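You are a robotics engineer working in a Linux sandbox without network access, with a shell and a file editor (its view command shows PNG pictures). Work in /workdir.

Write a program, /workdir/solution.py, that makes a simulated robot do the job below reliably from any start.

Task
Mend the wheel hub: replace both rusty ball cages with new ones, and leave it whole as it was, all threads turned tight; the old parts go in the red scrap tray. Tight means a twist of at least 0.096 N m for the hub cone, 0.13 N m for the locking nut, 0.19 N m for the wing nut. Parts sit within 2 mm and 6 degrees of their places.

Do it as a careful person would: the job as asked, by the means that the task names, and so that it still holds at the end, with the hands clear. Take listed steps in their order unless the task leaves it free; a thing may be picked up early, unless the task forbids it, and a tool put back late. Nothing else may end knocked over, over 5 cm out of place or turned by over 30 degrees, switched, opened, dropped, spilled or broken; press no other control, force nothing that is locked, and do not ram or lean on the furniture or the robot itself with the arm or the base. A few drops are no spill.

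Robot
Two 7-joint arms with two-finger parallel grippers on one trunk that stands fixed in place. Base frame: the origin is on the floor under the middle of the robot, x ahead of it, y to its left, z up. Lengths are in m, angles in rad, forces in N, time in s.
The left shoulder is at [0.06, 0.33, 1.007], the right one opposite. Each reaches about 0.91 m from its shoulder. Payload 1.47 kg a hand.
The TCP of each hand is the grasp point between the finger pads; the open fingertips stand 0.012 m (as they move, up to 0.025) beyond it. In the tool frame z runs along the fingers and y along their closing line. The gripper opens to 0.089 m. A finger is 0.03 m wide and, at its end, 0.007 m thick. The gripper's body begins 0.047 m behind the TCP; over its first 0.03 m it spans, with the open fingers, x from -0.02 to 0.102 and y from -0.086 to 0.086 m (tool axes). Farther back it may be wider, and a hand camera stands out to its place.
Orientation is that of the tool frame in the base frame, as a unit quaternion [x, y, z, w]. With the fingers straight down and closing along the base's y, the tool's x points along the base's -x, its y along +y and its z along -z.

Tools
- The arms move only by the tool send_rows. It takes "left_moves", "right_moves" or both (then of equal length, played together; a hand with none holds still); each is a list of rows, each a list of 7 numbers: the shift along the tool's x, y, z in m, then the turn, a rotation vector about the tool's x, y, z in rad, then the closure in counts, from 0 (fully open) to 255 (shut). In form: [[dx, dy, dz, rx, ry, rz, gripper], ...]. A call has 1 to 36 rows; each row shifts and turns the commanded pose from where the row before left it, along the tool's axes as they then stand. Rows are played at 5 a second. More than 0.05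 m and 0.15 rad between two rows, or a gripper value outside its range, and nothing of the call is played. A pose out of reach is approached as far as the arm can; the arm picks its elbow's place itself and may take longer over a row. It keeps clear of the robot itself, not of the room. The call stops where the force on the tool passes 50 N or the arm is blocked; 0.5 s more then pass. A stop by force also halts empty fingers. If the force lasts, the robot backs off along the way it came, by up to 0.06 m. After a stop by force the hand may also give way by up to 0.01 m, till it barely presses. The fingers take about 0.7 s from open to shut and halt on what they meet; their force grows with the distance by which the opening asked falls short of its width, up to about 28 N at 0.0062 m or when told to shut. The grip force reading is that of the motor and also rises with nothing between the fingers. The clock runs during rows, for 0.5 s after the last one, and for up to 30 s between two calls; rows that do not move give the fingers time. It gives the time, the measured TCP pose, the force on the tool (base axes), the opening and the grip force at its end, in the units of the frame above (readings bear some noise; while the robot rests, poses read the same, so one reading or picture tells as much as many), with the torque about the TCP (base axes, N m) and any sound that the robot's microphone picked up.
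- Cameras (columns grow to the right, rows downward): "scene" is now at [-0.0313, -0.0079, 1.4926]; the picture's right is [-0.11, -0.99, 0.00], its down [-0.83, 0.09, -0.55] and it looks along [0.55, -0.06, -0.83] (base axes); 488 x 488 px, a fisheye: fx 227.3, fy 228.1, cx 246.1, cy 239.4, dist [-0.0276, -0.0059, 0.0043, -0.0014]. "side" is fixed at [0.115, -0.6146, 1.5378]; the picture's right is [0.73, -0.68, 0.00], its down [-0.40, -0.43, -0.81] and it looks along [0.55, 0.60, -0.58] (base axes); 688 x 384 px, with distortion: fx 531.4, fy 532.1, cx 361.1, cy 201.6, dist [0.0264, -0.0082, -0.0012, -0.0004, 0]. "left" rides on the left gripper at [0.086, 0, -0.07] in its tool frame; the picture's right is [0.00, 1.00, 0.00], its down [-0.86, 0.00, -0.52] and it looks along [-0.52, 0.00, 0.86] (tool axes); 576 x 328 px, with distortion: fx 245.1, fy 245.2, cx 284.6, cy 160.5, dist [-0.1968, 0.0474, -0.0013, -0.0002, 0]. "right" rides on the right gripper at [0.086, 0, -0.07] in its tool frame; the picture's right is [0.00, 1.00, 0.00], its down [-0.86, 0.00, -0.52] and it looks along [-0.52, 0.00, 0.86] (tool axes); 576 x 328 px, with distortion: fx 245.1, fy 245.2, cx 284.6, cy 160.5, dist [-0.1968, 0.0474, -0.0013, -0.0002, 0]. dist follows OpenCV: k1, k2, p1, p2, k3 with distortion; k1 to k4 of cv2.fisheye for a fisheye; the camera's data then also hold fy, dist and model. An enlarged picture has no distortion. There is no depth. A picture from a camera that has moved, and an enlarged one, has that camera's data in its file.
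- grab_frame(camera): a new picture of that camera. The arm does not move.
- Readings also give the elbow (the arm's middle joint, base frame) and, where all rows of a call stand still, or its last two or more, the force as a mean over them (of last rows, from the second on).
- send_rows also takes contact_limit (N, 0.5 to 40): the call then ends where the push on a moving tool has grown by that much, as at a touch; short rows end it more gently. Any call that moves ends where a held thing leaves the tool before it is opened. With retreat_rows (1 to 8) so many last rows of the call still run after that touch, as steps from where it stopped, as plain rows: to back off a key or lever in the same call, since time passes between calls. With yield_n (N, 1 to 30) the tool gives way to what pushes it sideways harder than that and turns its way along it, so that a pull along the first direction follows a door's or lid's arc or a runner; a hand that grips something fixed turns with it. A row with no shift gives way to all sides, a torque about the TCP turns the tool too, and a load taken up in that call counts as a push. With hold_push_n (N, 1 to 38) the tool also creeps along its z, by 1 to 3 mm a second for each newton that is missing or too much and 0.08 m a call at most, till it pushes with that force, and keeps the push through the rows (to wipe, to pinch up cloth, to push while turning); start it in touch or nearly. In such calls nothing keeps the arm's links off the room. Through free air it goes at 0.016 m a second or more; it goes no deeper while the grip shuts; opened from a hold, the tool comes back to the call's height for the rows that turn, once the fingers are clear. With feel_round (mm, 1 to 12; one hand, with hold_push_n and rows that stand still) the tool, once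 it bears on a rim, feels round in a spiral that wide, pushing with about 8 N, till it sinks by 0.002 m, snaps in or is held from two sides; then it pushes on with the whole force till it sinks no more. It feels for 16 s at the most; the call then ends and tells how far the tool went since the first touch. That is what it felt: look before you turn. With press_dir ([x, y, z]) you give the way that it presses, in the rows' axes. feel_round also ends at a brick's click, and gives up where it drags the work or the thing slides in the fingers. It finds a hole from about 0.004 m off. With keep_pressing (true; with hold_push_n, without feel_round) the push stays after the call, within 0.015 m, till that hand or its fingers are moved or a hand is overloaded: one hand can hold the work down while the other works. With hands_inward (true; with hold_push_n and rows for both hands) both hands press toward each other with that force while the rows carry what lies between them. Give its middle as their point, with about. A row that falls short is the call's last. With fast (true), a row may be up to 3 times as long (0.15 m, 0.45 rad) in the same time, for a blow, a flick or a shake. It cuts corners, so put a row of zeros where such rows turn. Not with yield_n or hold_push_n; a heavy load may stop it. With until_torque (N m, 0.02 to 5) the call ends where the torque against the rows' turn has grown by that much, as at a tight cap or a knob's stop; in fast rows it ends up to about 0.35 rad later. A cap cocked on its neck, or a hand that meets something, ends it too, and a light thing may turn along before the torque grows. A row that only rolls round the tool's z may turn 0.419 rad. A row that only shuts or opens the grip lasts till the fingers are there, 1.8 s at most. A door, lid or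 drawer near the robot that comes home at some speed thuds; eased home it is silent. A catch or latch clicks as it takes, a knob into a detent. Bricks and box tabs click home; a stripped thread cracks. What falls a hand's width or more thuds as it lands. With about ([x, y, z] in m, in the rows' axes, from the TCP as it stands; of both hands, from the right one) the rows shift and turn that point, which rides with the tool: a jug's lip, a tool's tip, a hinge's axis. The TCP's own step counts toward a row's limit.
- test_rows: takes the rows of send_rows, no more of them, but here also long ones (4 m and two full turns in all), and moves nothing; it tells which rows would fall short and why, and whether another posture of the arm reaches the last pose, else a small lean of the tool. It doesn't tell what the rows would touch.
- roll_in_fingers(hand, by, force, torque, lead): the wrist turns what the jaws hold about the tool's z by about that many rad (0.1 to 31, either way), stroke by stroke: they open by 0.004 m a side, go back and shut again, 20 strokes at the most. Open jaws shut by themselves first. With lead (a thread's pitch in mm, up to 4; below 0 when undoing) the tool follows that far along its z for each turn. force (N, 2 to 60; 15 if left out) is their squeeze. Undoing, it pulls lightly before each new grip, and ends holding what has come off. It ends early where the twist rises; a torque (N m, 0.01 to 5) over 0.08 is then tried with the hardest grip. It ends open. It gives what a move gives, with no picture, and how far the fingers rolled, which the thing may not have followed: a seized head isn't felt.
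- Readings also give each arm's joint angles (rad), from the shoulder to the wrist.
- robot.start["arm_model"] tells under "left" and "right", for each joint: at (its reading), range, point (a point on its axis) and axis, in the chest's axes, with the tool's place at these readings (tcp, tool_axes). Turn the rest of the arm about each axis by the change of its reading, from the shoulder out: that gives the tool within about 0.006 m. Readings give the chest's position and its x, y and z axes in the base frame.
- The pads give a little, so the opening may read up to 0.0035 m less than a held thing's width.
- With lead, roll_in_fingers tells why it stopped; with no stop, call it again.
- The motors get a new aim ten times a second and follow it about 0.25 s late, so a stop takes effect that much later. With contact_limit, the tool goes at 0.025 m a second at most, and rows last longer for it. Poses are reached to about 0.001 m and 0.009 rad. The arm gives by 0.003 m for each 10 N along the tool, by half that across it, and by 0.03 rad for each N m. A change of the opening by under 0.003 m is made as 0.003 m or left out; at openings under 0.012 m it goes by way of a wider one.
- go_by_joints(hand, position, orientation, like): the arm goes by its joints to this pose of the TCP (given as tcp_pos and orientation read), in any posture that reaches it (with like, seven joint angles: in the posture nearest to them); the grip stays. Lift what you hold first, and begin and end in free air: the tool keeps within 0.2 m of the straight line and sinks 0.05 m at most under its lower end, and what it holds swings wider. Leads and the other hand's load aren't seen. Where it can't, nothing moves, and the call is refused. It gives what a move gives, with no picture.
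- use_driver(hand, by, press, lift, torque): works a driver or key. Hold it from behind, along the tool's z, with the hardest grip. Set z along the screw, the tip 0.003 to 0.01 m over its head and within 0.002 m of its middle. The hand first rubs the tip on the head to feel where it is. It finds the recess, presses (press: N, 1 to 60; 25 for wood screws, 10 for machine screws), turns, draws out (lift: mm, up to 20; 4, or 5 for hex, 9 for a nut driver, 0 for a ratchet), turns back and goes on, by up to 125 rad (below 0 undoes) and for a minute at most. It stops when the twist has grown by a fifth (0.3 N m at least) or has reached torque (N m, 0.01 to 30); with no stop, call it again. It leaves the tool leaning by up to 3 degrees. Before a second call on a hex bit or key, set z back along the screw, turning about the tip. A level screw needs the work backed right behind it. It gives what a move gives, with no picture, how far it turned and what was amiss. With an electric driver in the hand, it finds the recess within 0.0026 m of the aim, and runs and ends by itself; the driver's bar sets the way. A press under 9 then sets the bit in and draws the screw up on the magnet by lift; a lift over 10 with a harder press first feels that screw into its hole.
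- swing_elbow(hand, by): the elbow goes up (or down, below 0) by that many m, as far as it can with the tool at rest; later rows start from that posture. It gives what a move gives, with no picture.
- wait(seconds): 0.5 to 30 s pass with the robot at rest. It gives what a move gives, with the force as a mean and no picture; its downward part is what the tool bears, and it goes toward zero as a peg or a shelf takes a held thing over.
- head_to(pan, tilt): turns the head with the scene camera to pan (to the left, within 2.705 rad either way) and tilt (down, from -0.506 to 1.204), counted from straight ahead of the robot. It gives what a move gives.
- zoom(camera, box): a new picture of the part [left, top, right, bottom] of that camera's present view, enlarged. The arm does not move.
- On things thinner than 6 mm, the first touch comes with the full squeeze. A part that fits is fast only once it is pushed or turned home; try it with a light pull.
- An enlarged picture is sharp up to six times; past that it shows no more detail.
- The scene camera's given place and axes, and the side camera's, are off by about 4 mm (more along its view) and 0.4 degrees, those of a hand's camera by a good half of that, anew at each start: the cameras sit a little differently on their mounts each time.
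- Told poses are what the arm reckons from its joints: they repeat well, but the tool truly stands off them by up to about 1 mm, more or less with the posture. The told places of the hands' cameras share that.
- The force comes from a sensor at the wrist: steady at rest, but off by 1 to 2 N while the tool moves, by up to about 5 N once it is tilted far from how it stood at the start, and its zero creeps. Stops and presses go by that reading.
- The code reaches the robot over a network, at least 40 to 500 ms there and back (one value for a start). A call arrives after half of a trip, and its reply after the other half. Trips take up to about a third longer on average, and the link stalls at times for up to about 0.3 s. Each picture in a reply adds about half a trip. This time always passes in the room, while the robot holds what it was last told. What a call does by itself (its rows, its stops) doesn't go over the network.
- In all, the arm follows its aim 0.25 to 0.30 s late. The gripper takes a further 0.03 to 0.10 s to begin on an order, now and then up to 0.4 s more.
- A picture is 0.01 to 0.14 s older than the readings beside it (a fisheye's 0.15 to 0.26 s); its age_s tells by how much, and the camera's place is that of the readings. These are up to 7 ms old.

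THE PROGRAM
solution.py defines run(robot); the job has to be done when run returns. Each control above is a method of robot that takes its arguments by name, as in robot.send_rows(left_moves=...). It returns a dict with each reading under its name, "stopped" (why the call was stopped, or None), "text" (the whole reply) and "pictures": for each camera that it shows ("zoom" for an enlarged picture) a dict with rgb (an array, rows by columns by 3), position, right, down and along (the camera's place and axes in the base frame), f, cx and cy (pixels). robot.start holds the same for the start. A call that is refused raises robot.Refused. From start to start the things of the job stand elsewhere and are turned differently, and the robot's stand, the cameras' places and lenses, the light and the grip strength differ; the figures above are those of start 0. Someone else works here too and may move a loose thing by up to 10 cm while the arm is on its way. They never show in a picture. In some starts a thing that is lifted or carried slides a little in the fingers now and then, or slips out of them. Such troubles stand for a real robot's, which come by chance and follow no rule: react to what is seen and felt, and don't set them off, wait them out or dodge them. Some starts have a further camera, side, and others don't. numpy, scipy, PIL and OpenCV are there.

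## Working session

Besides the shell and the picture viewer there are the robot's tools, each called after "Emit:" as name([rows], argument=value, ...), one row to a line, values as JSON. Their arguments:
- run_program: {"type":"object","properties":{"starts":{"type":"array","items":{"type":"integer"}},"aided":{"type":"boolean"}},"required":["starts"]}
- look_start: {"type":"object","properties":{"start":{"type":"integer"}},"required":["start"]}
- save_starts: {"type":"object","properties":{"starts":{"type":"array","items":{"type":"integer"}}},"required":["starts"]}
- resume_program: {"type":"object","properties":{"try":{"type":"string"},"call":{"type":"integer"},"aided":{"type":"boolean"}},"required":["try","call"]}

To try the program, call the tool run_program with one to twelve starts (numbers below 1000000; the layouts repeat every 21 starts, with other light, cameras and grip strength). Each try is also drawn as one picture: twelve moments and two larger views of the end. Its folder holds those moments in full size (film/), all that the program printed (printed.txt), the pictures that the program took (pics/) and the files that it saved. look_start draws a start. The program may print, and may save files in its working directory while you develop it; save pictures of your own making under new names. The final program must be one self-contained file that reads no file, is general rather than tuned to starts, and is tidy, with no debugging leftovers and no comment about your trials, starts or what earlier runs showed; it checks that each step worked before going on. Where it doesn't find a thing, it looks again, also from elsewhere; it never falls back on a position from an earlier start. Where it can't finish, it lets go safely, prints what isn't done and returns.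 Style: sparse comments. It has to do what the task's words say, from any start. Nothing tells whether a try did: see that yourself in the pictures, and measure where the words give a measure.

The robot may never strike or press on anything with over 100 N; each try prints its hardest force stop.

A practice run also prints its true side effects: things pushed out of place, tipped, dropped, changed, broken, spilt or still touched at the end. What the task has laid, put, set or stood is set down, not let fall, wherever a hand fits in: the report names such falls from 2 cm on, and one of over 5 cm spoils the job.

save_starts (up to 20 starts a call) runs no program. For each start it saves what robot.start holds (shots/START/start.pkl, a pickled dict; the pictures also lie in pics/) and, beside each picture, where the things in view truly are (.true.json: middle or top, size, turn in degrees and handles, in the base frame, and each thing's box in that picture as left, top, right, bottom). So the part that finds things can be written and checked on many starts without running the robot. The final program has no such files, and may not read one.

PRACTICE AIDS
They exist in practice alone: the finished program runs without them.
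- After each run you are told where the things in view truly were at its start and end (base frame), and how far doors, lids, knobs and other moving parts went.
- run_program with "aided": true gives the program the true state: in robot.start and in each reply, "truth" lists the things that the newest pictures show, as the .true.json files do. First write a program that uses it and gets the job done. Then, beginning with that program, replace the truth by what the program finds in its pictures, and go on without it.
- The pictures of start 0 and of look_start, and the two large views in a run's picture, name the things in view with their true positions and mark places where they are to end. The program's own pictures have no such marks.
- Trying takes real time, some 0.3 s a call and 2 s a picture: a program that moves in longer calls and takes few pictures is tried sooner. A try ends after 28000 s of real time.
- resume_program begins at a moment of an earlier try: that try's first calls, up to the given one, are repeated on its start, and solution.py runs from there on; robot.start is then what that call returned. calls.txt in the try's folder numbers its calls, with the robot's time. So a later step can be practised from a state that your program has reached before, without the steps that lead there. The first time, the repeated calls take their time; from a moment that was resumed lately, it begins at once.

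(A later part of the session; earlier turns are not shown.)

Emit:
run_program(starts=[1,10,5], aided=true)

```text
start 1: the program ran to its end; ended at 77 s after 33 calls; force stops 0; side effects: none; picture: runs/007_start1/film.png
truly, at the start (base frame, m): new ball cage middle [0.545, 0.1, 0.774], turned -90.0 degrees; hub shell middle [0.65, 0.25, 0.85], turned -90.0 degrees; new ball cage middle [0.545, 0.04, 0.774], turned -90.0 degrees; dust shield middle [0.65, 0.25, 0.898], turned -90.0 degrees; locking nut middle [0.65, 0.25, 0.909], turned -90.0 degrees; wing nut middle [0.65, 0.25, 0.925], turned -90.0 degrees; red scrap tray top [0.642, 0.066, 0.763], turned 98.0 degrees; red scrap tray middle [0.642, 0.066, 0.771], turned 98.0 degrees
truly, at the end (base frame, m): new ball cage middle [0.545, 0.1, 0.774], turned -90.0 degrees; hub shell middle [0.65, 0.25, 0.85], turned -90.0 degrees; new ball cage middle [0.545, 0.04, 0.774], turned -90.0 degrees; dust shield middle [0.65, 0.25, 0.898], turned -90.0 degrees; locking nut middle [0.65, 0.25, 0.909], turned -90.0 degrees; wing nut middle [0.65, 0.25, 0.928], turned -111.0 degrees; red scrap tray top [0.642, 0.066, 0.763], turned 98.0 degrees; axle jig middle [0.65, 0.25, 0.848], turned -90.0 degrees; hub board middle [0.61, 0.25, 0.767], turned -90.0 degrees; red scrap tray middle [0.642, 0.066, 0.771], turned 98.0 degrees; box spanner middle [0.878, 0.202, 0.767], turned -72.0 degrees; pliers handle middle [0.874, 0.11, 0.755], turned to -0.0 degrees (shut -6.0, open 32.0); pliers middle [0.866, 0.106, 0.755], turned -90.0 degrees; crank bolt middle [1.011, 0.218, 0.761], turned -90.0 degrees; wire offcut middle [1.006, 0.125, 0.752], turned -90.0 degrees; broken spoke middle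 [1.005, 0.1, 0.751], turned -90.0 degrees
truly, parts that move: pliers handle turns from -6 (shut) to 32 (open) degrees: -0 at the start, -0 to -0 on the way, -0 at the end
rows       t=3.1 [ 0.2 -0.6 -0.7] [-1. -4. -3.] [0.0, 0.1, 0.2] 0.0365 
roll       t=5.3 [-0.7 -0.2 -0.1] [-1.  1. -3.] [0.0, 0.3, -0.2] 0.0365 
back       t=7.8 [ 0.1 -0.3 -0. ] [-3. -0.  3.] [0.2, 0.0, -0.1] 0.0365 
roll       t=10.1 [-0.3 -0.8  0.1] [ 0. -3.  0.] [0.4, -0.6, 0.1] 0.0365 
back       t=12.4 [ 0.1 -0.9 -0.3] [-1.  1.  3.] [0.3, 0.1, -0.2] 0.0365 
rolldz     t=14.8 [-0.3 -0.2 -0.2] [0. 0. 0.] [0.0, 0.0, -0.1] 0.0365 
back       t=17.2 [-0.3  0.1  0.7] [-4.  1.  6.] [0.0, 0.1, 0.1] 0.0365 
rolldz     t=19.5 [-0.3 -0.2  0.7] [0. 3. 0.] [0.2, 0.1, 0.1] 0.0365 
back       t=21.8 [-0.2 -1.2  0.2] [-3. -0.  3.] [0.4, 0.0, 0.0] 0.0365 
g+roll     t=24.5 [-0.2 -0.8  0.7] [-1.  1.  0.] [0.3, -0.5, 0.0] 0.0192 
g+back     t=27.4 [ 0.  -0.5  0.5] [-3.  3.  3.] [0.3, -0.1, -0.2] 0.0365 
g+roll     t=30.2 [-0.5 -0.8  0.3] [-1.  4.  3.] [0.0, -0.1, 0.0] 0.0192 
g+back     t=32.9 [-0.1  0.   0.9] [-0.  3.  7.] [0.3, -0.1, 0.0] 0.0365 
down       t=34.0 [-0.9 -0.6  0.2] [-1.  4.  3.] [0.2, -0.2, 0.0] 0.0365 
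grip       t=35.3 [-0.8 -0.4  0.4] [-0.  3.  3.] [0.6, 0.0, -0.1] 0.0189 
turn       t=37.6 [-0.8 -1.5  0.2] [0. 0. 3.] [-1.1, -2.1, -2.1] 0.0189 
open       t=39.0 [-0.3 -0.1  0.9] [-3.  0.  0.] [0.4, 0.0, -0.3] 0.0787 
back       t=41.4 [-0.1 -0.4  0.8] [-4.  4.  3.] [0.3, -0.2, 0.2] 0.0787 
grip       t=42.9 [-0.5 -0.2  0.4] [-6.  3. -3.] [-1.9, 0.0, 0.0] 0.0189 
turn       t=45.1 [-0.7 -2.2  0.5] [ 1. -1.  3.] [-1.0, -1.8, -1.5] 0.0189 
open       t=46.6 [-0.6 -0.2  1.1] [ 0. -3.  3.] [0.2, 0.2, -0.3] 0.0787 
back       t=48.9 [ 0.2 -0.1  1. ] [-0.  3.  6.] [0.6, 0.1, -0.1] 0.0787 
grip       t=50.4 [-0.7 -0.3  0.9] [-1.  1.  6.] [-0.7, 0.5, -0.2] 0.0189 
turn       t=52.7 [-0.7 -2.   0.5] [ 4. -1.  3.] [-1.3, -1.8, -2.4] 0.0189 
open       t=54.0 [-0.6 -0.3  1.7] [ 0. -3.  0.] [0.3, 0.1, 0.1] 0.0787 
back       t=56.3 [-0.1 -0.8  1.8] [-1. -1.  6.] [0.4, -0.2, -0.1] 0.0787 
g+turn     t=59.5 [-0.5 -1.9  1.5] [ 3. -3.  1.] [-1.5, -2.3, -1.0] 0.0189 
o+back     t=62.4 [-0.3 -0.6  1.1] [-0.  3.  3.] [0.7, -0.2, -0.5] 0.0784 
g+turn     t=65.5 [-0.6 -2.3  1.2] [ 1. -4.  3.] [-2.1, -2.3, -1.7] 0.0189 
o+back     t=68.4 [ 0.1 -0.7  1.9] [-3. -0.  1.] [0.3, 0.0, -0.2] 0.0784 
g+turn     t=71.6 [-0.8 -1.7  2. ] [ 0. -3. -6.] [-1.8, -1.8, -0.9] 0.0189 
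open       t=72.9 [-0.2 -0.7  2.8] [-1. -4.  6.] [0.3, 0.0, -0.3] 0.0784 
joints     t=77.2 [-0.1 -0.1 -0.3] [-3.  3.  3.] [0.4, -0.1, -0.1] 0.0784 
104.37772464752197

start 10: the program ran to its end; ended at 78 s after 33 calls; force stops 0; side effects: none; picture: runs/007_start10/film.png
truly, at the start (base frame, m): new ball cage middle [0.595, -0.05, 0.774], turned -90.0 degrees; hub shell middle [0.7, 0.1, 0.85], turned -90.0 degrees; new ball cage middle [0.595, -0.11, 0.774], turned -90.0 degrees; dust shield middle [0.7, 0.1, 0.898], turned -90.0 degrees; locking nut middle [0.7, 0.1, 0.909], turned -90.0 degrees; wing nut middle [0.7, 0.1, 0.925], turned -90.0 degrees; red scrap tray top [0.715, -0.13, 0.763], turned -90.0 degrees
truly, at the end (base frame, m): new ball cage middle [0.595, -0.05, 0.774], turned -90.0 degrees; hub shell middle [0.7, 0.1, 0.85], turned -90.0 degrees; new ball cage middle [0.595, -0.11, 0.774], turned -90.0 degrees; dust shield middle [0.7, 0.1, 0.898], turned -90.0 degrees; locking nut middle [0.7, 0.1, 0.909], turned -90.0 degrees; wing nut middle [0.7, 0.1, 0.928], turned -110.0 degrees; red scrap tray top [0.715, -0.13, 0.763], turned -90.0 degrees; axle jig middle [0.7, 0.1, 0.848], turned -90.0 degrees; hub board middle [0.66, 0.1, 0.767], turned -90.0 degrees; box spanner middle [0.928, 0.052, 0.767], turned -72.0 degrees; red scrap tray middle [0.715, -0.13, 0.771], turned -90.0 degrees; pliers handle middle [0.924, -0.04, 0.755], turned to -0.0 degrees (shut -6.0, open 32.0); pliers middle [0.916, -0.044, 0.755], turned -90.0 degrees; crank bolt middle [1.061, 0.068, 0.761], turned -90.0 degrees; leaflet middle [0.891, -0.285, 0.883], turned -90.0 degrees; ninth length of chain middle [1.09, 0.215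, 0.754], turned to -0.0 degrees (shut -100.0, open 100.0)
truly, parts that move: pliers handle turns from -6 (shut) to 32 (open) degrees: -0 at the start, -0 to -0 on the way, -0 at the end; ninth length of chain turns from -100 (shut) to 100 (open) degrees: -0 at the start, -0 to -0 on the way, -0 at the end
rows       t=3.2 [ 0.2  0.9 -1. ] [-4. -4.  3.] [0.0, 0.3, 0.1] 0.0367 
roll       t=5.6 [-0.1  0.9 -0.1] [-1.  1. -3.] [-0.2, 0.4, -0.3] 0.0367 
back       t=7.9 [-0.1  0.5  0.3] [1. 1. 3.] [-0.1, -0.1, 0.1] 0.0367 
roll       t=10.1 [-0.6 -0.2  0.5] [-0.  3. -6.] [-0.3, 0.3, -0.2] 0.0367 
back       t=12.4 [0.2 0.3 0.3] [3. 0. 1.] [-0.2, 0.5, -0.2] 0.0367 
rolldz     t=14.9 [-0.3  0.6  1. ] [-4.  4.  0.] [0.1, 0.3, 0.1] 0.0367 
back       t=17.1 [ 0.2 -0.3  0. ] [-3. -0.  6.] [-0.1, 0.3, 0.2] 0.0367 
rolldz     t=19.8 [-0.2  0.1  1.4] [-4. -1. -1.] [-0.3, 0.1, 0.4] 0.0367 
back       t=22.2 [-0.2  0.1  1.4] [-0.  3.  3.] [-0.2, 0.0, 0.3] 0.0367 
g+roll     t=25.1 [-0.1  0.3  1.5] [-3. -3. -3.] [0.0, 0.3, 0.1] 0.0187 
g+back     t=27.8 [-0.4  2.  -1.3] [-3. -0.  1.] [0.3, 1.4, -1.8] 0.0367 
g+roll     t=30.4 [ 0.2 -0.2  0.6] [ 0. -3. -7.] [0.7, 0.3, -0.3] 0.0187 
g+back     t=33.1 [ 0.2 -0.4  0.9] [-0. -0.  3.] [-0.2, 0.5, -0.3] 0.0367 
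down       t=34.1 [-0.2  0.5 -0.1] [-1. -1.  0.] [0.0, 0.3, -0.5] 0.0367 
grip       t=35.2 [0.5 0.4 0.6] [ 1. -1.  0.] [1.7, 0.2, 0.0] 0.0187 
turn       t=37.5 [0.3 0.7 0.7] [-4.  1. -6.] [-0.3, 2.2, 0.1] 0.0187 
open       t=38.8 [0.  0.2 1.1] [-1.  1.  3.] [-0.2, 0.2, 0.1] 0.0787 
back       t=41.0 [0.2 0.6 0.1] [-1. -1.  3.] [0.3, 0.1, -0.6] 0.0787 
grip       t=42.5 [0.6 0.2 1.8] [1. 1. 3.] [1.9, -1.2, 1.5] 0.0187 
turn       t=44.8 [0.3 0.9 1.9] [-6. -0. -7.] [2.3, 0.4, 1.8] 0.0187 
open       t=46.1 [0.4 0.5 1.2] [ 0.  0. -1.] [-0.2, 0.1, 0.1] 0.0787 
back       t=48.7 [0.2 0.2 1.3] [ 0. -3.  3.] [0.2, 0.3, 0.4] 0.0787 
grip       t=50.2 [0.5 0.2 1.2] [ 1. -1.  1.] [1.4, 0.4, 0.4] 0.0187 
turn       t=52.5 [0.4 0.7 1.4] [ 0.  3. -3.] [-0.7, 2.3, 0.0] 0.0187 
open       t=54.1 [0.1 0.2 2. ] [-1.  1. -3.] [-0.1, 0.4, 0.2] 0.0787 
back       t=56.3 [-0.4 -0.1  0.4] [-4. -1.  1.] [-0.5, 0.2, -0.4] 0.0787 
g+turn     t=59.4 [0.3 0.8 2.2] [-3. -0. -3.] [-0.3, 2.3, 0.3] 0.0187 
o+back     t=62.4 [0.3 1.  2.3] [-0. -0.  0.] [-0.5, 0.4, -0.3] 0.0787 
g+turn     t=65.6 [0.3 0.8 2.2] [-3.  3. -7.] [-0.2, 2.4, 0.0] 0.0187 
o+back     t=68.7 [0.3 0.4 2. ] [-1. -1.  6.] [0.0, 0.2, 0.1] 0.0785 
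g+turn     t=72.2 [0.3 0.7 2.1] [-1. -1.  0.] [-0.9, 1.6, 0.1] 0.0187 
open       t=73.5 [-0.2 -0.2  3.1] [ 0. -3. -3.] [-0.2, 0.5, 0.0] 0.0785 
joints     t=77.8 [ 0.   0.3 -0.5] [-0. -3. -0.] [-0.1, 0.1, 0.3] 0.0785 
101.326331615448

start 5: the program ran to its end; ended at 78 s after 33 calls; force stops 0; side effects: none; picture: runs/007_start5/film.png
truly, at the start (base frame, m): new ball cage middle [0.495, -0.05, 0.774], turned -90.0 degrees; hub shell middle [0.6, 0.1, 0.85], turned -90.0 degrees; new ball cage middle [0.495, -0.11, 0.774], turned -90.0 degrees; dust shield middle [0.6, 0.1, 0.898], turned -90.0 degrees; wing nut middle [0.6, 0.1, 0.925], turned -90.0 degrees; red scrap tray top [0.615, -0.13, 0.763], turned -90.0 degrees; red scrap tray middle [0.615, -0.13, 0.771], turned -90.0 degrees
truly, at the end (base frame, m): new ball cage middle [0.495, -0.05, 0.774], turned -90.0 degrees; hub shell middle [0.6, 0.1, 0.85], turned -90.0 degrees; new ball cage middle [0.495, -0.11, 0.774], turned -90.0 degrees; dust shield middle [0.6, 0.1, 0.898], turned -90.0 degrees; wing nut middle [0.6, 0.1, 0.928], turned -110.0 degrees; red scrap tray top [0.615, -0.13, 0.763], turned -90.0 degrees; axle jig middle [0.6, 0.1, 0.848], turned -90.0 degrees; hub board middle [0.56, 0.1, 0.767], turned -90.0 degrees; box spanner middle [0.828, 0.052, 0.767], turned -72.0 degrees; red scrap tray middle [0.615, -0.13, 0.771], turned -90.0 degrees; pliers handle middle [0.824, -0.04, 0.755], turned to -0.0 degrees (shut -6.0, open 32.0); pliers middle [0.816, -0.044, 0.755], turned -90.0 degrees; crank bolt middle [0.961, 0.068, 0.761], turned -90.0 degrees; leaflet middle [0.791, -0.285, 0.883], turned -90.0 degrees; ninth length of chain middle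 [0.99, 0.215, 0.754], turned to -0.0 degrees (shut -100.0, open 100.0)
truly, parts that move: pliers handle turns from -6 (shut) to 32 (open) degrees: -0 at the start, -0 to -0 on the way, -0 at the end; ninth length of chain turns from -100 (shut) to 100 (open) degrees: -0 at the start, -0 to -0 on the way, -0 at the end
rows       t=3.0 [ 0.3 -0.2 -0. ] [ 3.  0. -0.] [0.0, -0.4, 0.1] 0.0368 
roll       t=5.3 [-0.3 -0.7 -0.7] [-4. -1. -3.] [-0.2, -0.1, 0.1] 0.0368 
back       t=7.6 [-0.3 -0.4 -1.1] [ 1. -1.  3.] [-0.2, -0.1, -0.2] 0.0368 
roll       t=9.8 [-0.3 -0.4 -0.7] [-4. -1. -3.] [0.1, -0.1, 0.2] 0.0368 
back       t=12.1 [-0.6 -0.5 -0.6] [-3.  0.  3.] [-0.1, 0.0, -0.2] 0.0368 
rolldz     t=14.4 [ 0.1 -0.6 -0.1] [-4. -1. -0.] [-0.1, 0.0, 0.2] 0.0368 
back       t=16.6 [-0.5 -1.1 -0.2] [ 0. -3.  7.] [-0.2, 0.0, 0.1] 0.0368 
rolldz     t=18.9 [-0.5  0.  -0.1] [-4. -1. -0.] [0.0, 0.3, 0.0] 0.0368 
back       t=21.2 [-0.5 -0.9 -0.2] [ 0. -3.  3.] [-0.4, 0.0, 0.1] 0.0368 
g+roll     t=23.8 [-0.1  0.   0.3] [-4. -1. -8.] [0.1, -0.1, 0.0] 0.0188 
g+back     t=26.5 [-0.4 -0.5  0.7] [ 1. -1.  6.] [0.0, -0.1, 0.0] 0.0368 
g+roll     t=29.3 [0.1 0.  0.2] [-3. -0. -3.] [0.0, 0.2, 0.1] 0.0188 
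g+back     t=32.0 [-0.9 -0.2  0.3] [0. 0. 3.] [-0.3, -0.1, -0.1] 0.0368 
down       t=33.0 [-0.4 -0.1  0.2] [ 0. -3. -0.] [0.0, 0.1, 0.3] 0.0368 
grip       t=34.3 [ 0.1 -0.2  0.3] [ 1. -1. -0.] [2.4, -0.5, 0.2] 0.0188 
turn       t=36.6 [0.3 0.6 0.4] [-0.  3. -7.] [0.1, 2.3, 0.0] 0.0188 
open       t=38.2 [-0.2 -0.5  0.6] [1. 1. 3.] [-0.2, -0.1, 0.2] 0.0788 
back       t=40.5 [-0.2 -1.   0.9] [ 1. -1.  7.] [-0.1, 0.2, 0.3] 0.0788 
grip       t=42.0 [ 0.1 -0.5  0.2] [ 1. -1.  3.] [0.7, -0.2, 0.1] 0.0188 
turn       t=44.2 [0.2 1.4 0.6] [ 1.  1. -6.] [1.9, 3.6, 0.1] 0.0188 
open       t=46.1 [-0.   1.6  0.6] [ 4.  1. -7.] [0.1, -0.1, -0.1] 0.0788 
back       t=48.5 [0.5 0.  1. ] [ 4. -1.  1.] [-0.1, -0.1, 0.0] 0.0788 
grip       t=50.0 [-0.  -0.5  0.7] [ 6.  0. -0.] [-0.6, 0.4, 0.1] 0.0188 
turn       t=52.2 [0.2 1.  1.1] [ 1.  4. -6.] [-0.4, 4.1, 0.0] 0.0188 
open       t=53.9 [-0.   1.1  1.2] [  4.   1. -11.] [-0.2, 0.0, 0.1] 0.0788 
back       t=56.2 [-0.3  0.2  0.7] [-1. -1.  3.] [-0.3, -0.2, 0.2] 0.0788 
g+turn     t=59.2 [0.1 0.7 1.7] [ 1.  1. -0.] [-0.1, 2.7, 0.0] 0.0188 
o+back     t=62.3 [-0.3 -0.4  1.4] [0. 0. 7.] [-0.3, 0.0, 0.3] 0.0788 
g+turn     t=65.4 [0.1 1.1 1.9] [ 3.  6. -7.] [-1.2, 4.1, 0.1] 0.0188 
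o+back     t=68.7 [ 0.2 -1.1  1.1] [ 1. -4.  8.] [-0.3, -0.2, 0.0] 0.0784 
g+turn     t=71.7 [-0.   1.2  1.8] [-0.  3. -3.] [-0.9, 3.8, 0.1] 0.0188 
open       t=73.4 [-0.2  1.2  1.8] [ 1.  4. -6.] [-0.2, -0.1, 0.1] 0.0784 
joints     t=77.7 [ 0.2 -0.5 -0.3] [ 1. -4.  3.] [-0.5, 0.0, 0.2] 0.0784 
107.34041452407837
```

```bash
cd /workdir/runs/; ls; paste <(cut -c1-85 007*/printed.txt) <(cut -c12-85 008*/printed.txt) | sed 's/  */ /g'; tail -1 009*/printed.txt
```

```text
002_start0
003_start0
004_start0
005_start0
006_start0
007_start1
007_start10
007_start5
rows t=3.1 [ 0.2 -0.6 -0.7] [-1. -4. -3.] [0.0, 0.1, 0.2] 0.0365 	
roll t=5.3 [-0.7 -0.2 -0.1] [-1. 1. -3.] [0.0, 0.3, -0.2] 0.0365 	
back t=7.8 [ 0.1 -0.3 -0. ] [-3. -0. 3.] [0.2, 0.0, -0.1] 0.0365 	
roll t=10.1 [-0.3 -0.8 0.1] [ 0. -3. 0.] [0.4, -0.6, 0.1] 0.0365 	
back t=12.4 [ 0.1 -0.9 -0.3] [-1. 1. 3.] [0.3, 0.1, -0.2] 0.0365 	
rolldz t=14.8 [-0.3 -0.2 -0.2] [0. 0. 0.] [0.0, 0.0, -0.1] 0.0365 	
back t=17.2 [-0.3 0.1 0.7] [-4. 1. 6.] [0.0, 0.1, 0.1] 0.0365 	
rolldz t=19.5 [-0.3 -0.2 0.7] [0. 3. 0.] [0.2, 0.1, 0.1] 0.0365 	
back t=21.8 [-0.2 -1.2 0.2] [-3. -0. 3.] [0.4, 0.0, 0.0] 0.0365 	
g+roll t=24.5 [-0.2 -0.8 0.7] [-1. 1. 0.] [0.3, -0.5, 0.0] 0.0192 	
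g+back t=27.4 [ 0. -0.5 0.5] [-3. 3. 3.] [0.3, -0.1, -0.2] 0.0365 	
g+roll t=30.2 [-0.5 -0.8 0.3] [-1. 4. 3.] [0.0, -0.1, 0.0] 0.0192 	
g+back t=32.9 [-0.1 0. 0.9] [-0. 3. 7.] [0.3, -0.1, 0.0] 0.0365 	
down t=34.0 [-0.9 -0.6 0.2] [-1. 4. 3.] [0.2, -0.2, 0.0] 0.0365 	
grip t=35.3 [-0.8 -0.4 0.4] [-0. 3. 3.] [0.6, 0.0, -0.1] 0.0189 	
turn t=37.6 [-0.8 -1.5 0.2] [0. 0. 3.] [-1.1, -2.1, -2.1] 0.0189 	
open t=39.0 [-0.3 -0.1 0.9] [-3. 0. 0.] [0.4, 0.0, -0.3] 0.0787 	
back t=41.4 [-0.1 -0.4 0.8] [-4. 4. 3.] [0.3, -0.2, 0.2] 0.0787 	
grip t=42.9 [-0.5 -0.2 0.4] [-6. 3. -3.] [-1.9, 0.0, 0.0] 0.0189 	
turn t=45.1 [-0.7 -2.2 0.5] [ 1. -1. 3.] [-1.0, -1.8, -1.5] 0.0189 	
open t=46.6 [-0.6 -0.2 1.1] [ 0. -3. 3.] [0.2, 0.2, -0.3] 0.0787 	
back t=48.9 [ 0.2 -0.1 1. ] [-0. 3. 6.] [0.6, 0.1, -0.1] 0.0787 	
grip t=50.4 [-0.7 -0.3 0.9] [-1. 1. 6.] [-0.7, 0.5, -0.2] 0.0189 	
turn t=52.7 [-0.7 -2. 0.5] [ 4. -1. 3.] [-1.3, -1.8, -2.4] 0.0189 	
open t=54.0 [-0.6 -0.3 1.7] [ 0. -3. 0.] [0.3, 0.1, 0.1] 0.0787 	
back t=56.3 [-0.1 -0.8 1.8] [-1. -1. 6.] [0.4, -0.2, -0.1] 0.0787 	
g+turn t=59.5 [-0.5 -1.9 1.5] [ 3. -3. 1.] [-1.5, -2.3, -1.0] 0.0189 	
o+back t=62.4 [-0.3 -0.6 1.1] [-0. 3. 3.] [0.7, -0.2, -0.5] 0.0784 	
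g+turn t=65.5 [-0.6 -2.3 1.2] [ 1. -4. 3.] [-2.1, -2.3, -1.7] 0.0189 	
o+back t=68.4 [ 0.1 -0.7 1.9] [-3. -0. 1.] [0.3, 0.0, -0.2] 0.0784 	
g+turn t=71.6 [-0.8 -1.7 2. ] [ 0. -3. -6.] [-1.8, -1.8, -0.9] 0.0189 	
open t=72.9 [-0.2 -0.7 2.8] [-1. -4. 6.] [0.3, 0.0, -0.3] 0.0784 	
joints t=77.2 [-0.1 -0.1 -0.3] [-3. 3. 3.] [0.4, -0.1, -0.1] 0.0784 	
104.37772464752197	
rows t=3.2 [ 0.2 0.9 -1. ] [-4. -4. 3.] [0.0, 0.3, 0.1] 0.0367 	
roll t=5.6 [-0.1 0.9 -0.1] [-1. 1. -3.] [-0.2, 0.4, -0.3] 0.0367 	
back t=7.9 [-0.1 0.5 0.3] [1. 1. 3.] [-0.1, -0.1, 0.1] 0.0367 	
roll t=10.1 [-0.6 -0.2 0.5] [-0. 3. -6.] [-0.3, 0.3, -0.2] 0.0367 	
back t=12.4 [0.2 0.3 0.3] [3. 0. 1.] [-0.2, 0.5, -0.2] 0.0367 	
rolldz t=14.9 [-0.3 0.6 1. ] [-4. 4. 0.] [0.1, 0.3, 0.1] 0.0367 	
back t=17.1 [ 0.2 -0.3 0. ] [-3. -0. 6.] [-0.1, 0.3, 0.2] 0.0367 	
rolldz t=19.8 [-0.2 0.1 1.4] [-4. -1. -1.] [-0.3, 0.1, 0.4] 0.0367 	
back t=22.2 [-0.2 0.1 1.4] [-0. 3. 3.] [-0.2, 0.0, 0.3] 0.0367 	
g+roll t=25.1 [-0.1 0.3 1.5] [-3. -3. -3.] [0.0, 0.3, 0.1] 0.0187 	
g+back t=27.8 [-0.4 2. -1.3] [-3. -0. 1.] [0.3, 1.4, -1.8] 0.0367 	
g+roll t=30.4 [ 0.2 -0.2 0.6] [ 0. -3. -7.] [0.7, 0.3, -0.3] 0.0187 	
g+back t=33.1 [ 0.2 -0.4 0.9] [-0. -0. 3.] [-0.2, 0.5, -0.3] 0.0367 	
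down t=34.1 [-0.2 0.5 -0.1] [-1. -1. 0.] [0.0, 0.3, -0.5] 0.0367 	
grip t=35.2 [0.5 0.4 0.6] [ 1. -1. 0.] [1.7, 0.2, 0.0] 0.0187 	
turn t=37.5 [0.3 0.7 0.7] [-4. 1. -6.] [-0.3, 2.2, 0.1] 0.0187 	
open t=38.8 [0. 0.2 1.1] [-1. 1. 3.] [-0.2, 0.2, 0.1] 0.0787 	
back t=41.0 [0.2 0.6 0.1] [-1. -1. 3.] [0.3, 0.1, -0.6] 0.0787 	
grip t=42.5 [0.6 0.2 1.8] [1. 1. 3.] [1.9, -1.2, 1.5] 0.0187 	
turn t=44.8 [0.3 0.9 1.9] [-6. -0. -7.] [2.3, 0.4, 1.8] 0.0187 	
open t=46.1 [0.4 0.5 1.2] [ 0. 0. -1.] [-0.2, 0.1, 0.1] 0.0787 	
back t=48.7 [0.2 0.2 1.3] [ 0. -3. 3.] [0.2, 0.3, 0.4] 0.0787 	
grip t=50.2 [0.5 0.2 1.2] [ 1. -1. 1.] [1.4, 0.4, 0.4] 0.0187 	
turn t=52.5 [0.4 0.7 1.4] [ 0. 3. -3.] [-0.7, 2.3, 0.0] 0.0187 	
open t=54.1 [0.1 0.2 2. ] [-1. 1. -3.] [-0.1, 0.4, 0.2] 0.0787 	
back t=56.3 [-0.4 -0.1 0.4] [-4. -1. 1.] [-0.5, 0.2, -0.4] 0.0787 	
g+turn t=59.4 [0.3 0.8 2.2] [-3. -0. -3.] [-0.3, 2.3, 0.3] 0.0187 	
o+back t=62.4 [0.3 1. 2.3] [-0. -0. 0.] [-0.5, 0.4, -0.3] 0.0787 	
g+turn t=65.6 [0.3 0.8 2.2] [-3. 3. -7.] [-0.2, 2.4, 0.0] 0.0187 	
o+back t=68.7 [0.3 0.4 2. ] [-1. -1. 6.] [0.0, 0.2, 0.1] 0.0785 	
g+turn t=72.2 [0.3 0.7 2.1] [-1. -1. 0.] [-0.9, 1.6, 0.1] 0.0187 	
open t=73.5 [-0.2 -0.2 3.1] [ 0. -3. -3.] [-0.2, 0.5, 0.0] 0.0785 	
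joints t=77.8 [ 0. 0.3 -0.5] [-0. -3. -0.] [-0.1, 0.1, 0.3] 0.0785 	
101.326331615448	
rows t=3.0 [ 0.3 -0.2 -0. ] [ 3. 0. -0.] [0.0, -0.4, 0.1] 0.0368 	
roll t=5.3 [-0.3 -0.7 -0.7] [-4. -1. -3.] [-0.2, -0.1, 0.1] 0.0368 	
back t=7.6 [-0.3 -0.4 -1.1] [ 1. -1. 3.] [-0.2, -0.1, -0.2] 0.0368 	
roll t=9.8 [-0.3 -0.4 -0.7] [-4. -1. -3.] [0.1, -0.1, 0.2] 0.0368 	
back t=12.1 [-0.6 -0.5 -0.6] [-3. 0. 3.] [-0.1, 0.0, -0.2] 0.0368 	
rolldz t=14.4 [ 0.1 -0.6 -0.1] [-4. -1. -0.] [-0.1, 0.0, 0.2] 0.0368 	
back t=16.6 [-0.5 -1.1 -0.2] [ 0. -3. 7.] [-0.2, 0.0, 0.1] 0.0368 	
rolldz t=18.9 [-0.5 0. -0.1] [-4. -1. -0.] [0.0, 0.3, 0.0] 0.0368 	
back t=21.2 [-0.5 -0.9 -0.2] [ 0. -3. 3.] [-0.4, 0.0, 0.1] 0.0368 	
g+roll t=23.8 [-0.1 0. 0.3] [-4. -1. -8.] [0.1, -0.1, 0.0] 0.0188 	
g+back t=26.5 [-0.4 -0.5 0.7] [ 1. -1. 6.] [0.0, -0.1, 0.0] 0.0368 	
g+roll t=29.3 [0.1 0. 0.2] [-3. -0. -3.] [0.0, 0.2, 0.1] 0.0188 	
g+back t=32.0 [-0.9 -0.2 0.3] [0. 0. 3.] [-0.3, -0.1, -0.1] 0.0368 	
down t=33.0 [-0.4 -0.1 0.2] [ 0. -3. -0.] [0.0, 0.1, 0.3] 0.0368 	
grip t=34.3 [ 0.1 -0.2 0.3] [ 1. -1. -0.] [2.4, -0.5, 0.2] 0.0188 	
turn t=36.6 [0.3 0.6 0.4] [-0. 3. -7.] [0.1, 2.3, 0.0] 0.0188 	
open t=38.2 [-0.2 -0.5 0.6] [1. 1. 3.] [-0.2, -0.1, 0.2] 0.0788 	
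back t=40.5 [-0.2 -1. 0.9] [ 1. -1. 7.] [-0.1, 0.2, 0.3] 0.0788 	
grip t=42.0 [ 0.1 -0.5 0.2] [ 1. -1. 3.] [0.7, -0.2, 0.1] 0.0188 	
turn t=44.2 [0.2 1.4 0.6] [ 1. 1. -6.] [1.9, 3.6, 0.1] 0.0188 	
open t=46.1 [-0. 1.6 0.6] [ 4. 1. -7.] [0.1, -0.1, -0.1] 0.0788 	
back t=48.5 [0.5 0. 1. ] [ 4. -1. 1.] [-0.1, -0.1, 0.0] 0.0788 	
grip t=50.0 [-0. -0.5 0.7] [ 6. 0. -0.] [-0.6, 0.4, 0.1] 0.0188 	
turn t=52.2 [0.2 1. 1.1] [ 1. 4. -6.] [-0.4, 4.1, 0.0] 0.0188 	
open t=53.9 [-0. 1.1 1.2] [ 4. 1. -11.] [-0.2, 0.0, 0.1] 0.0788 	
back t=56.2 [-0.3 0.2 0.7] [-1. -1. 3.] [-0.3, -0.2, 0.2] 0.0788 	
g+turn t=59.2 [0.1 0.7 1.7] [ 1. 1. -0.] [-0.1, 2.7, 0.0] 0.0188 	
o+back t=62.3 [-0.3 -0.4 1.4] [0. 0. 7.] [-0.3, 0.0, 0.3] 0.0788 	
g+turn t=65.4 [0.1 1.1 1.9] [ 3. 6. -7.] [-1.2, 4.1, 0.1] 0.0188 	
o+back t=68.7 [ 0.2 -1.1 1.1] [ 1. -4. 8.] [-0.3, -0.2, 0.0] 0.0784 	
g+turn t=71.7 [-0. 1.2 1.8] [-0. 3. -3.] [-0.9, 3.8, 0.1] 0.0188 	
open t=73.4 [-0.2 1.2 1.8] [ 1. 4. -6.] [-0.2, -0.1, 0.1] 0.0784 	
joints t=77.7 [ 0.2 -0.5 -0.3] [ 1. -4. 3.] [-0.5, 0.0, 0.2] 0.0784 	
107.34041452407837	cut: '008*/printed.txt': No such file or directory
tail: cannot open '009*/printed.txt' for reading: No such file or directory
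```

```bash
cd /workdir; cat > dev/sk.py <<'E'
import numpy as np, cv2, time
from scipy.spatial.transform import Rotation as Rot

UP = np.array([0.0, 0.0, 1.0])
SHOULDER = np.array([0.06, 0.33])
CAM_P = np.array([0.086, 0.0, -0.07])
CAM_R = np.array([[0, 1, 0], [-0.8557, 0, -0.5175], [-0.5175, 0, 0.8557]])
AXLE_TOP = 0.178
LEAN = np.radians(30)
PITCH = 0.001

def facing(yaw, lean=0.0):
    return Rot.from_euler('z', yaw) * Rot.from_quat([0, 1, 0, 0]) * Rot.from_euler('y', -lean)
def counts(w): return int(np.clip(round(255 * (1 - w / 0.0895)), 0, 255))
def tip(w): return np.sqrt(0.055 ** 2 - ((w - 0.018) / 2) ** 2) - 0.03
def at(xy, z): return np.array([xy[0], xy[1], z])
def bearing(xy): return np.arctan2(xy[1] - SHOULDER[1], xy[0] - SHOULDER[0])

class Arm:
    def __init__(s, robot, hand):
        s.robot, s.hand, s.last, s.grip = robot, hand, robot.start, 0
        s.sync()
    def read(s, k): return np.array(s.last[s.hand + '_' + k])
    @property
    def pos(s): return s.read('tcp_pos')
    @property
    def rot(s): return Rot.from_quat(s.read('orientation'))
    @property
    def width(s): return float(s.read('gripper_width'))
    def sync(s): s.p, s.R = s.pos, s.rot
    def play(s, path, **opt):
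        for i in range(0, len(path), 36):
            rows, p, R = [], s.p, s.R
            for q, Q, g in path[i:i + 36]:
                d = np.round(R.inv().apply(q - p), 4); t = np.round((R.inv() * Q).as_rotvec(), 4)
                if abs(t[2]) > 0.145: t[:2] = 0
                rows.append([*map(float, d), *map(float, t), int(g)])
                p, R = p + R.apply(d), R * Rot.from_rotvec(t)
            s.last = s.robot.send_rows(**{s.hand + '_moves': rows}, **opt)
            s.grip = rows[-1][6]; s.p, s.R = p, R
            if s.last['stopped'] or 'hold_push_n' in opt:
                s.sync()
                return s.last['stopped']
    def line(s, p, R=None, step=0.045, grip=None, start=None, rstep=0.14):
        p0, R0 = start or (s.p, s.R)
        t = np.zeros(3) if R is None else (R0.inv() * R).as_rotvec()
        n = int(max(1, np.ceil(np.linalg.norm(p - p0) / step - 1e-6), np.ceil(np.linalg.norm(t) / rstep)))
        return [(p0 + (p - p0) * k / n, R0 * Rot.from_rotvec(t * k / n), s.grip if grip is None else grip) for k in range(1, n + 1)]
    def go(s, p, R=None, step=0.045, grip=None, **opt): return s.play(s.line(p, R, step, grip), **opt)
    def via(s, pts, R=None, grip=None, **opt):
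        path = []
        for i, p in enumerate(pts):
            path += s.line(p, R if i >= len(pts) - 2 else None, grip=grip, start=path[-1][:2] if path else None)
        return s.play(path, **opt)
    def spin(s, a, p=None, grip=None, step=0.41):
        n = int(np.ceil(abs(a) / step - 1e-6)); p = s.p if p is None else p
        return [(s.p + (p - s.p) * k / n, s.R * Rot.from_rotvec([0, 0, -a * k / n]), s.grip if grip is None else grip) for k in range(1, n + 1)]
    def jaws(s, g): return s.play([(s.p, s.R, g)])
    def hold(s, g): return [(s.p, s.R, g)]
    def settle(s, p, R=None, tol=0.0004, tries=4):
        for k in range(tries):
            e = p - s.pos
            if np.linalg.norm(e[:2]) < tol and abs(e[2]) < 2 * tol: break
            s.play([(s.p + e + 0.002 * UP, R or s.R, s.grip), (s.p + e, R or s.R, s.grip), (s.p + e, R or s.R, s.grip)])
        return k

class Job:
    def __init__(s, robot):
        s.robot = robot; s.arm = Arm(robot, 'left'); s.t0 = time.time(); s.known = {}; s.npic = 0
    def log(s, tag, *names):
        a = s.arm; r = a.last
        tr = ['%s %s y%d t%d' % (t['name'][:6], ((np.array(t['centre']) - at(s.hub0, s.B)) * 1000).round().astype(int), t['yaw'], t['tilt']) for t in r.get('truth', []) if t['name'] in names and 'centre' in t]
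        print('%4.0f %-14s' % (r['time'], tag), ((a.pos - at(s.hub0, s.B)) * 1000).round(1), 'w%.1f' % (a.width * 1000), 'F', r['left_ft_force'], 'Tz', r['left_wrist_torque'][2], (r['stopped'] or '')[:70], '|', '; '.join(tr), *[l for l in r['text'].split('\n') if 'sound' in l or 'hear' in l or 'crack' in l or 'thud' in l or 'click' in l], flush=True)
    def look(s, P, half, tag):
        a = s.arm; c = CAM_R @ (a.rot.inv().apply(P - a.pos) - CAM_P)
        x, y = c[:2] / c[2]; r2 = x * x + y * y; k = 1 - 0.1968 * r2 + 0.0474 * r2 * r2
        u, v, h = 284.6 + 245 * x * k, 160.5 + 245 * y * k, min(160, max(27, half / c[2] * 245)); w = h * 576 / 328
        u, v = np.clip(u, w, 576 - w), np.clip(v, h, 328 - h)
        r = s.robot.zoom(camera='left', box=[int(u - w), int(v - h), int(u + w), int(v + h)])
        s.keep(r, 'zoom', tag)
    def keep(s, r, cam, tag):
        import pickle
        pic = dict(r['pictures'][cam], tcp=s.arm.pos, quat=s.arm.rot.as_quat(), truth=r.get('truth'), width=s.arm.width)
        pickle.dump(pic, open('p%02d_%s.pkl' % (s.npic, tag), 'wb')); s.npic += 1
        if 'truth' in r: s.arm.last['truth'] = r['truth']
    def frame(s, tag): s.keep(s.robot.grab_frame(camera='left'), 'left', tag)
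    def true(s, name, near=None):
        c = [np.array(t['centre']) for t in s.arm.last['truth'] if t['name'] == name and 'centre' in t]
        if not c: return None
        return c[0] if near is None else min(c, key=lambda p: np.linalg.norm(p[:2] - near[:2]))
    def travel(s, p, R, grip=None, height=None):
        a = s.arm; h = max(s.B + 0.225 if height is None else height, p[2])
        pts = ([at(a.p, h)] if a.p[2] < h - 0.002 else []) + [at(p, h), p]
        st = a.via(pts, R, grip)
        if st: s.log('TRAVEL STOP')
        return st
    def lower(s, z, limit=3, over=0.003, step=0.005):
        a = s.arm; path = a.line(at(a.p, z + 0.004), step=step) if a.p[2] > z + 0.005 else []
        path += a.line(at(a.p, z - over), step=0.001, start=path[-1][:2] if path else None)
        return a.play(path, contact_limit=limit)
    def lift(s, z):
        a = s.arm
        for k in range(3):
            if not a.go(at(a.p, z), step=0.005, contact_limit=10): return
            s.log('LIFT STOP')
    def unscrew(s, name, z, yaw, width, gap, stroke):
        a = s.arm; lo = bearing(s.hub) + np.pi - stroke / 2
        s.travel(at(s.hub, s.B + 0.22), facing(yaw), counts(width + 0.014))
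        s.look(at(s.hub, z), 0.03, name[:4])
        z += tip(width); a.go(at(s.hub, z)); a.settle(at(s.hub, z))
        turned = 0
        for k in range(20):
            a.jaws(255); p0 = a.pos; z0 = p0[2]
            if k == 0:
                s.log('grip ' + name[:4], name)
                a.play(a.spin(0.15, step=0.05)); s.log(' break', name); first = 0.15
            else: first = 0
            ang = lo + stroke - yaw
            dz = PITCH * ang / 2 / np.pi
            path = a.spin(ang - first, at(a.p, z0 + dz))
            pull = turned > 4.2 * 2 * np.pi
            if pull: path += [(path[-1][0] + 0.0025 * UP, path[-1][1], 255)] * 2
            a.play(path); turned += ang; z += dz
            if stroke == np.pi and k > 0 and k < 6:
                s.ends.append((p0[:2] + a.pos[:2]) / 2); s.hub = np.mean(s.ends, 0)
            if pull and a.pos[2] - z0 - dz > 0.0013 and a.read('ft_force')[2] > -2:
                s.log(' off %.2f' % (turned / 2 / np.pi), name); break
            g = counts(gap); yaw = lo
            a.play(a.hold(g) + a.spin(-stroke, at(s.hub, z), g))
        s.lift(s.B + 0.215)
        a.play(a.spin(-stroke + 0.01))
        return lo
    def park(s, name, xy, yaw, width, below, lean=0):
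        a = s.arm
        s.look(a.pos + a.rot.apply([0, 0, 0.024]), 0.03, 'held_' + name[:4]); s.log('held', name)
        z = s.B + below
        s.travel(at(xy, z + 0.012), facing(yaw, lean), height=a.p[2]); s.log('over', name)
        s.lower(z); s.log('set %.1f' % ((a.pos[2] - z) * 1000), name)
        s.known[name] = (a.pos, yaw)
        a.jaws(counts(width + 0.012))
        a.go(a.p + (0.045 if not lean else 0.03) * UP)
        s.look(at(xy, s.B + 0.005), 0.03, 'parked_' + name[:4]); s.log('parked', name)
    def to_tray(s, lean):
        a = s.arm; name = 'rusty ball cage'
        s.look(a.pos + a.rot.apply([0, 0, 0.024]), 0.03, 'held_rusty'); s.log('held', name)
        T = s.tray + [0, 0.02 * (1 if lean else -1), 0]
        R = facing(bearing(T) + 0.3, np.radians(22))
        s.travel(at(T, s.B + 0.09) - R.apply([0, 0, 0.024]), R, height=a.p[2])
        s.frame('tray'); t = s.true('red scrap tray'); s.log('tray', 'red scrap tray', name)
        if t is not None: T = T + t - s.tray; s.tray = t
        p = at(T, s.B + 0.004 + 0.008) - R.apply([0, 0, 0.024])
        a.go(p + 0.02 * UP); s.lower(p[2]); s.log('in tray', name)
        a.jaws(counts(0.036)); a.go(a.p + 0.07 * UP); s.frame('tray_after'); s.log('left', name)
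    def onto_axle(s, name, R, off, bottom, seat, limit=4):
        """off: TCP relative to the part's axis; bottom: TCP height over the part's underside"""
        a = s.arm; z = s.B + AXLE_TOP + bottom; p = at(s.hub + off[:2], z + 0.003)
        s.travel(p + 0.004 * UP, R, height=z + 0.012)
        s.look(at(s.hub, s.B + AXLE_TOP + 0.01), 0.03, 'onto_' + name[:4])
        a.go(p); n = a.settle(p); s.log('above %d' % n, name)
        if a.go(at(a.p, z - 0.005), step=0.001, contact_limit=3):
            s.log('BLOCKED %.1f' % ((a.pos[2] - z) * 1000), name)
            a.play(a.hold(255) * 5, hold_push_n=8, feel_round=3, press_dir=[float(v) for v in a.R.inv().apply(-UP)]); s.log('felt', name)
            print('    ', [l for l in a.last['text'].split('\n') if not l.startswith(('left_', 'right_', 'chest', 'head', 'time'))])
        z = s.B + seat + bottom
        s.lower(z, limit); s.log('seated %.1f' % ((a.pos[2] - z) * 1000), name)
        return a.pos[2] - z
    def screw(s, name, width, gap, stroke, seat_z, goal):
        a = s.arm; hi = bearing(s.hub) + np.pi + stroke / 2
        z = a.pos[2]
        for k in range(16):
            dz = PITCH * stroke / 2 / np.pi
            push = 0.0012 if k < 2 else 0.0
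            if push: a.play([(at(a.p, z - push), a.R, 255)])
            st = a.play(a.spin(-stroke, at(a.p, z - dz - push)), until_torque=0.1)
            if st or k < 3: s.log(' turn %d' % k, name)
            if st: break
            z = a.pos[2]
            g = counts(gap)
            a.play(a.hold(g) + a.spin(stroke, at(s.hub, z), g)); a.jaws(255); z = a.pos[2]
        s.log(' k=%d dz=%.1f' % (k, (a.pos[2] - seat_z) * 1000), name)
        if a.read('joint angles')[6] < -1.6 and stroke > 4:
            g = counts(gap); a.play(a.hold(g) + a.spin(2 * np.pi / 3, None, g)); a.jaws(255)
        T = []
        for k in range(14):
            a.play(a.spin(-0.1, step=0.05)); T.append(float(a.read('wrist_torque')[2]))
            if T[-1] > goal: break
        print('     torques', T); s.log(' tight', name)
        a.jaws(counts(width + 0.014)); a.go(at(s.hub, s.B + 0.22)); s.look(at(s.hub, s.B + 0.15), 0.03, 'done_' + name[:4]); s.log(' done', name)
    def fetch(s, name, width, lean=0):
        a = s.arm; p, yaw = s.known[name]
        s.travel(p + 0.045 * UP, facing(yaw, lean), counts(width + 0.014))
        s.look(at(p, s.B + 0.005), 0.03, 'fetch_' + name[:4]); s.log('fetch', name)
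        a.go(p); a.settle(p); a.jaws(255); s.log('grip', name)
        e = a.pos - p
        a.go(a.p + 0.02 * UP, step=0.01)
        return a.pos * 0 + e, p[2] - s.B + e[2]
    def run(s):
        a = s.arm; robot = s.robot
        right = Arm(robot, 'right'); right.go(np.array([0.33, -0.42, 1.1]))
        a.last = right.last
        s.frame('start')
        s.hub0 = s.true('hub shell')[:2]; s.hub = s.hub0.copy(); s.B = B = 0.759; s.ends = []
        H = lambda dx, dy: s.hub0 + [dx, dy]
        a.go(at(H(-0.12, -0.1), B + 0.28), facing(0)); s.frame('over1'); s.tray = s.true('red scrap tray')
        cages = sorted([np.array(t['centre']) for t in a.last['truth'] if t['name'] == 'new ball cage'], key=lambda p: -p[1])
        a.go(at(H(-0.12, 0.2), B + 0.28), facing(0.3)); s.frame('over2')
        a.go(at(s.hub, B + 0.22), facing(0))
        for k in range(4):
            if k: a.play(a.spin(np.pi / 2))
            s.look(at(s.hub, B + 0.02), 0.1, 'cal%d' % k); s.look(at(s.hub, B + 0.165), 0.035, 'wing%d' % k)
        a.play(a.spin(-np.pi))
        a.go(at(s.hub, B + AXLE_TOP + tip(0) + 0.006), grip=255); s.lower(B + AXLE_TOP + tip(0), 2); s.log('axle top')
        s.B = B = a.pos[2] - tip(0) - AXLE_TOP; print('B', B)
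        a.go(at(s.hub, B + 0.22))
        spots = {'wing nut': H(-0.115, 0.06), 'locking nut': H(-0.115, 0.0), 'dust shield': H(-0.115, -0.06), 'hub cone': H(-0.035, 0.2), 'hub shell': H(-0.035, 0.28)}
        y = s.unscrew('wing nut', B + 0.1555, np.pi / 2, 0.019, 0.075, np.pi); print('hub', (s.hub - s.hub0) * 1000, np.std(s.ends, 0) * 1000)
        s.park('wing nut', spots['wing nut'], 0.1, 0.019, tip(0.019) + 0.0015)
        y = s.unscrew('locking nut', B + 0.147, 0, 0.017, 0.027, np.radians(300))
        s.park('locking nut', spots['locking nut'], 0.1, 0.017, tip(0.017) + 0.001)
        z = B + 0.1345 + tip(0.034)
        s.travel(at(s.hub, z), facing(0.1), counts(0.047)); a.settle(at(s.hub, z)); a.jaws(255); s.log('grip shield', 'dust shield')
        s.lift(B + 0.215)
        s.park('dust shield', spots['dust shield'], 0.1, 0.034, tip(0.034) + 0.0015)
        y = s.unscrew('hub cone', B + 0.1345, 0, 0.017, 0.027, np.radians(300))
        s.park('hub cone', spots['hub cone'], 0.4, 0.017, tip(0.017) + 0.0065)
        z = B + 0.127 + tip(0.03)
        s.travel(at(s.hub, B + 0.22), facing(0.1), counts(0.031)); s.look(at(s.hub, B + 0.127), 0.03, 'upper')
        a.go(at(s.hub, z + 0.005)); a.settle(at(s.hub, z + 0.005))
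        s.lower(z, 2); s.log('rim %.1f' % ((a.pos[2] - z) * 1000))
        a.jaws(255); s.log('grip upper', 'rusty ball cage')
        s.lift(B + 0.215); s.to_tray(0)
        R = facing(bearing(s.hub) + 0.3, LEAN)
        off = -R.apply([0, 0, tip(0.052) - 0.012])
        p = at(s.hub, B + 0.1195) + off
        s.travel(at(p, B + 0.22), R, counts(0.066)); s.look(at(s.hub, B + 0.127), 0.04, 'shell')
        a.go(p); a.settle(p); a.jaws(255); s.log('grip shell', 'hub shell')
        s.lift(p[2] + 0.135)
        s.park('hub shell', spots['hub shell'], 0.3, 0.052, p[2] - B - 0.055, LEAN)
        offc = -R.apply([0.004, 0, tip(0.026) - 0.006])
        p = at(s.hub, B + 0.055) + offc
        s.travel(at(p, B + 0.22), R, counts(0.04)); a.go(p + 0.04 * UP); s.look(at(s.hub, B + 0.055), 0.03, 'lower')
        a.go(p, step=0.01); a.settle(p); a.jaws(255); s.log('grip lower', 'rusty ball cage')
        s.lift(p[2] + 0.135); s.to_tray(1)
        s.travel(at(s.hub, B + 0.22) + offc, R, 0); s.look(at(s.hub, B + 0.055), 0.03, 'bare')
        # new lower cage
        name = 'new ball cage'; c = cages[1]; R2 = facing(bearing(c) + 0.4, LEAN); off2 = -R2.apply([0.004, 0, tip(0.026) - 0.006])
        s.travel(c + off2 + 0.045 * UP, R2, counts(0.04)); s.look(c, 0.03, 'new0'); s.log('new', name)
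        c = s.true(name, c); p = c + off2 + (B - 0.759) * UP
        a.go(p, step=0.015); a.settle(p); a.jaws(255); s.log('grip new', name)
        a.go(a.p + 0.02 * UP, step=0.01)
        s.onto_axle(name, R, offc, offc[2] + 0.003, 0.052)
        a.jaws(counts(0.04)); a.go(a.p + 0.04 * UP); s.look(at(s.hub, B + 0.055), 0.03, 'lower_new'); s.log('lower new', name)
        e, bottom = s.fetch('hub shell', 0.052, LEAN)
        s.onto_axle('hub shell', R, off, bottom, 0.055)
        a.jaws(counts(0.066)); a.go(at(a.p, B + 0.22)); s.look(at(s.hub, B + 0.127), 0.04, 'shell_on'); s.log('shell on', 'hub shell', name)
        c = cages[0]; s.travel(c + 0.07 * UP, facing(0), counts(0.04)); s.look(c, 0.03, 'new1'); s.log('new', name)
        c = s.true(name, c); p = at(c, B + 0.0153 + tip(0.026))
        a.go(p, step=0.015); a.settle(p); a.jaws(255); s.log('grip new', name); bottom = a.pos[2] - B - 0.012
        a.go(a.p + 0.02 * UP, step=0.01)
        s.onto_axle(name, facing(0), np.zeros(3), bottom, 0.124)
        a.jaws(counts(0.04)); a.go(at(a.p, B + 0.22)); s.look(at(s.hub, B + 0.127), 0.03, 'upper_new'); s.log('upper new', name)
        for name, w, gap, stroke, seat, goal in [('hub cone', 0.017, 0.027, np.radians(300), 0.128, 0.17), ('dust shield', 0.034, 0, 0, 0.133, 0), ('locking nut', 0.017, 0.027, np.radians(300), 0.146, 0.22), ('wing nut', 0.019, 0.075, np.pi, 0.154, 0.3)]:
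            e, bottom = s.fetch(name, w)
            if stroke:
                hi = bearing(s.hub) + np.pi + stroke / 2
                s.travel(at(s.hub, B + 0.225), facing(0.3)); a.play(a.spin(hi - 0.3))
                s.onto_axle(name, facing(hi), np.zeros(3), bottom, seat + 0.006)
                s.screw(name, w, gap, stroke, B + seat + bottom, goal)
                q = a.read('joint angles')[6]
                if q > -1.5: a.play(a.spin(-(q + 1.8)))
            else:
                s.onto_axle(name, facing(0.1), np.zeros(3), bottom, seat)
                a.jaws(counts(w + 0.012)); a.go(at(s.hub, B + 0.22))
        a.go(at(H(-0.2, 0), B + 0.25), facing(0, 0.4)); s.frame('end'); print('real', time.time() - s.t0)

def run(robot):
    Job(robot).run()
E
cp dev/sk.py solution.py; python3 -c "import solution"
```

```text
(no output)
```

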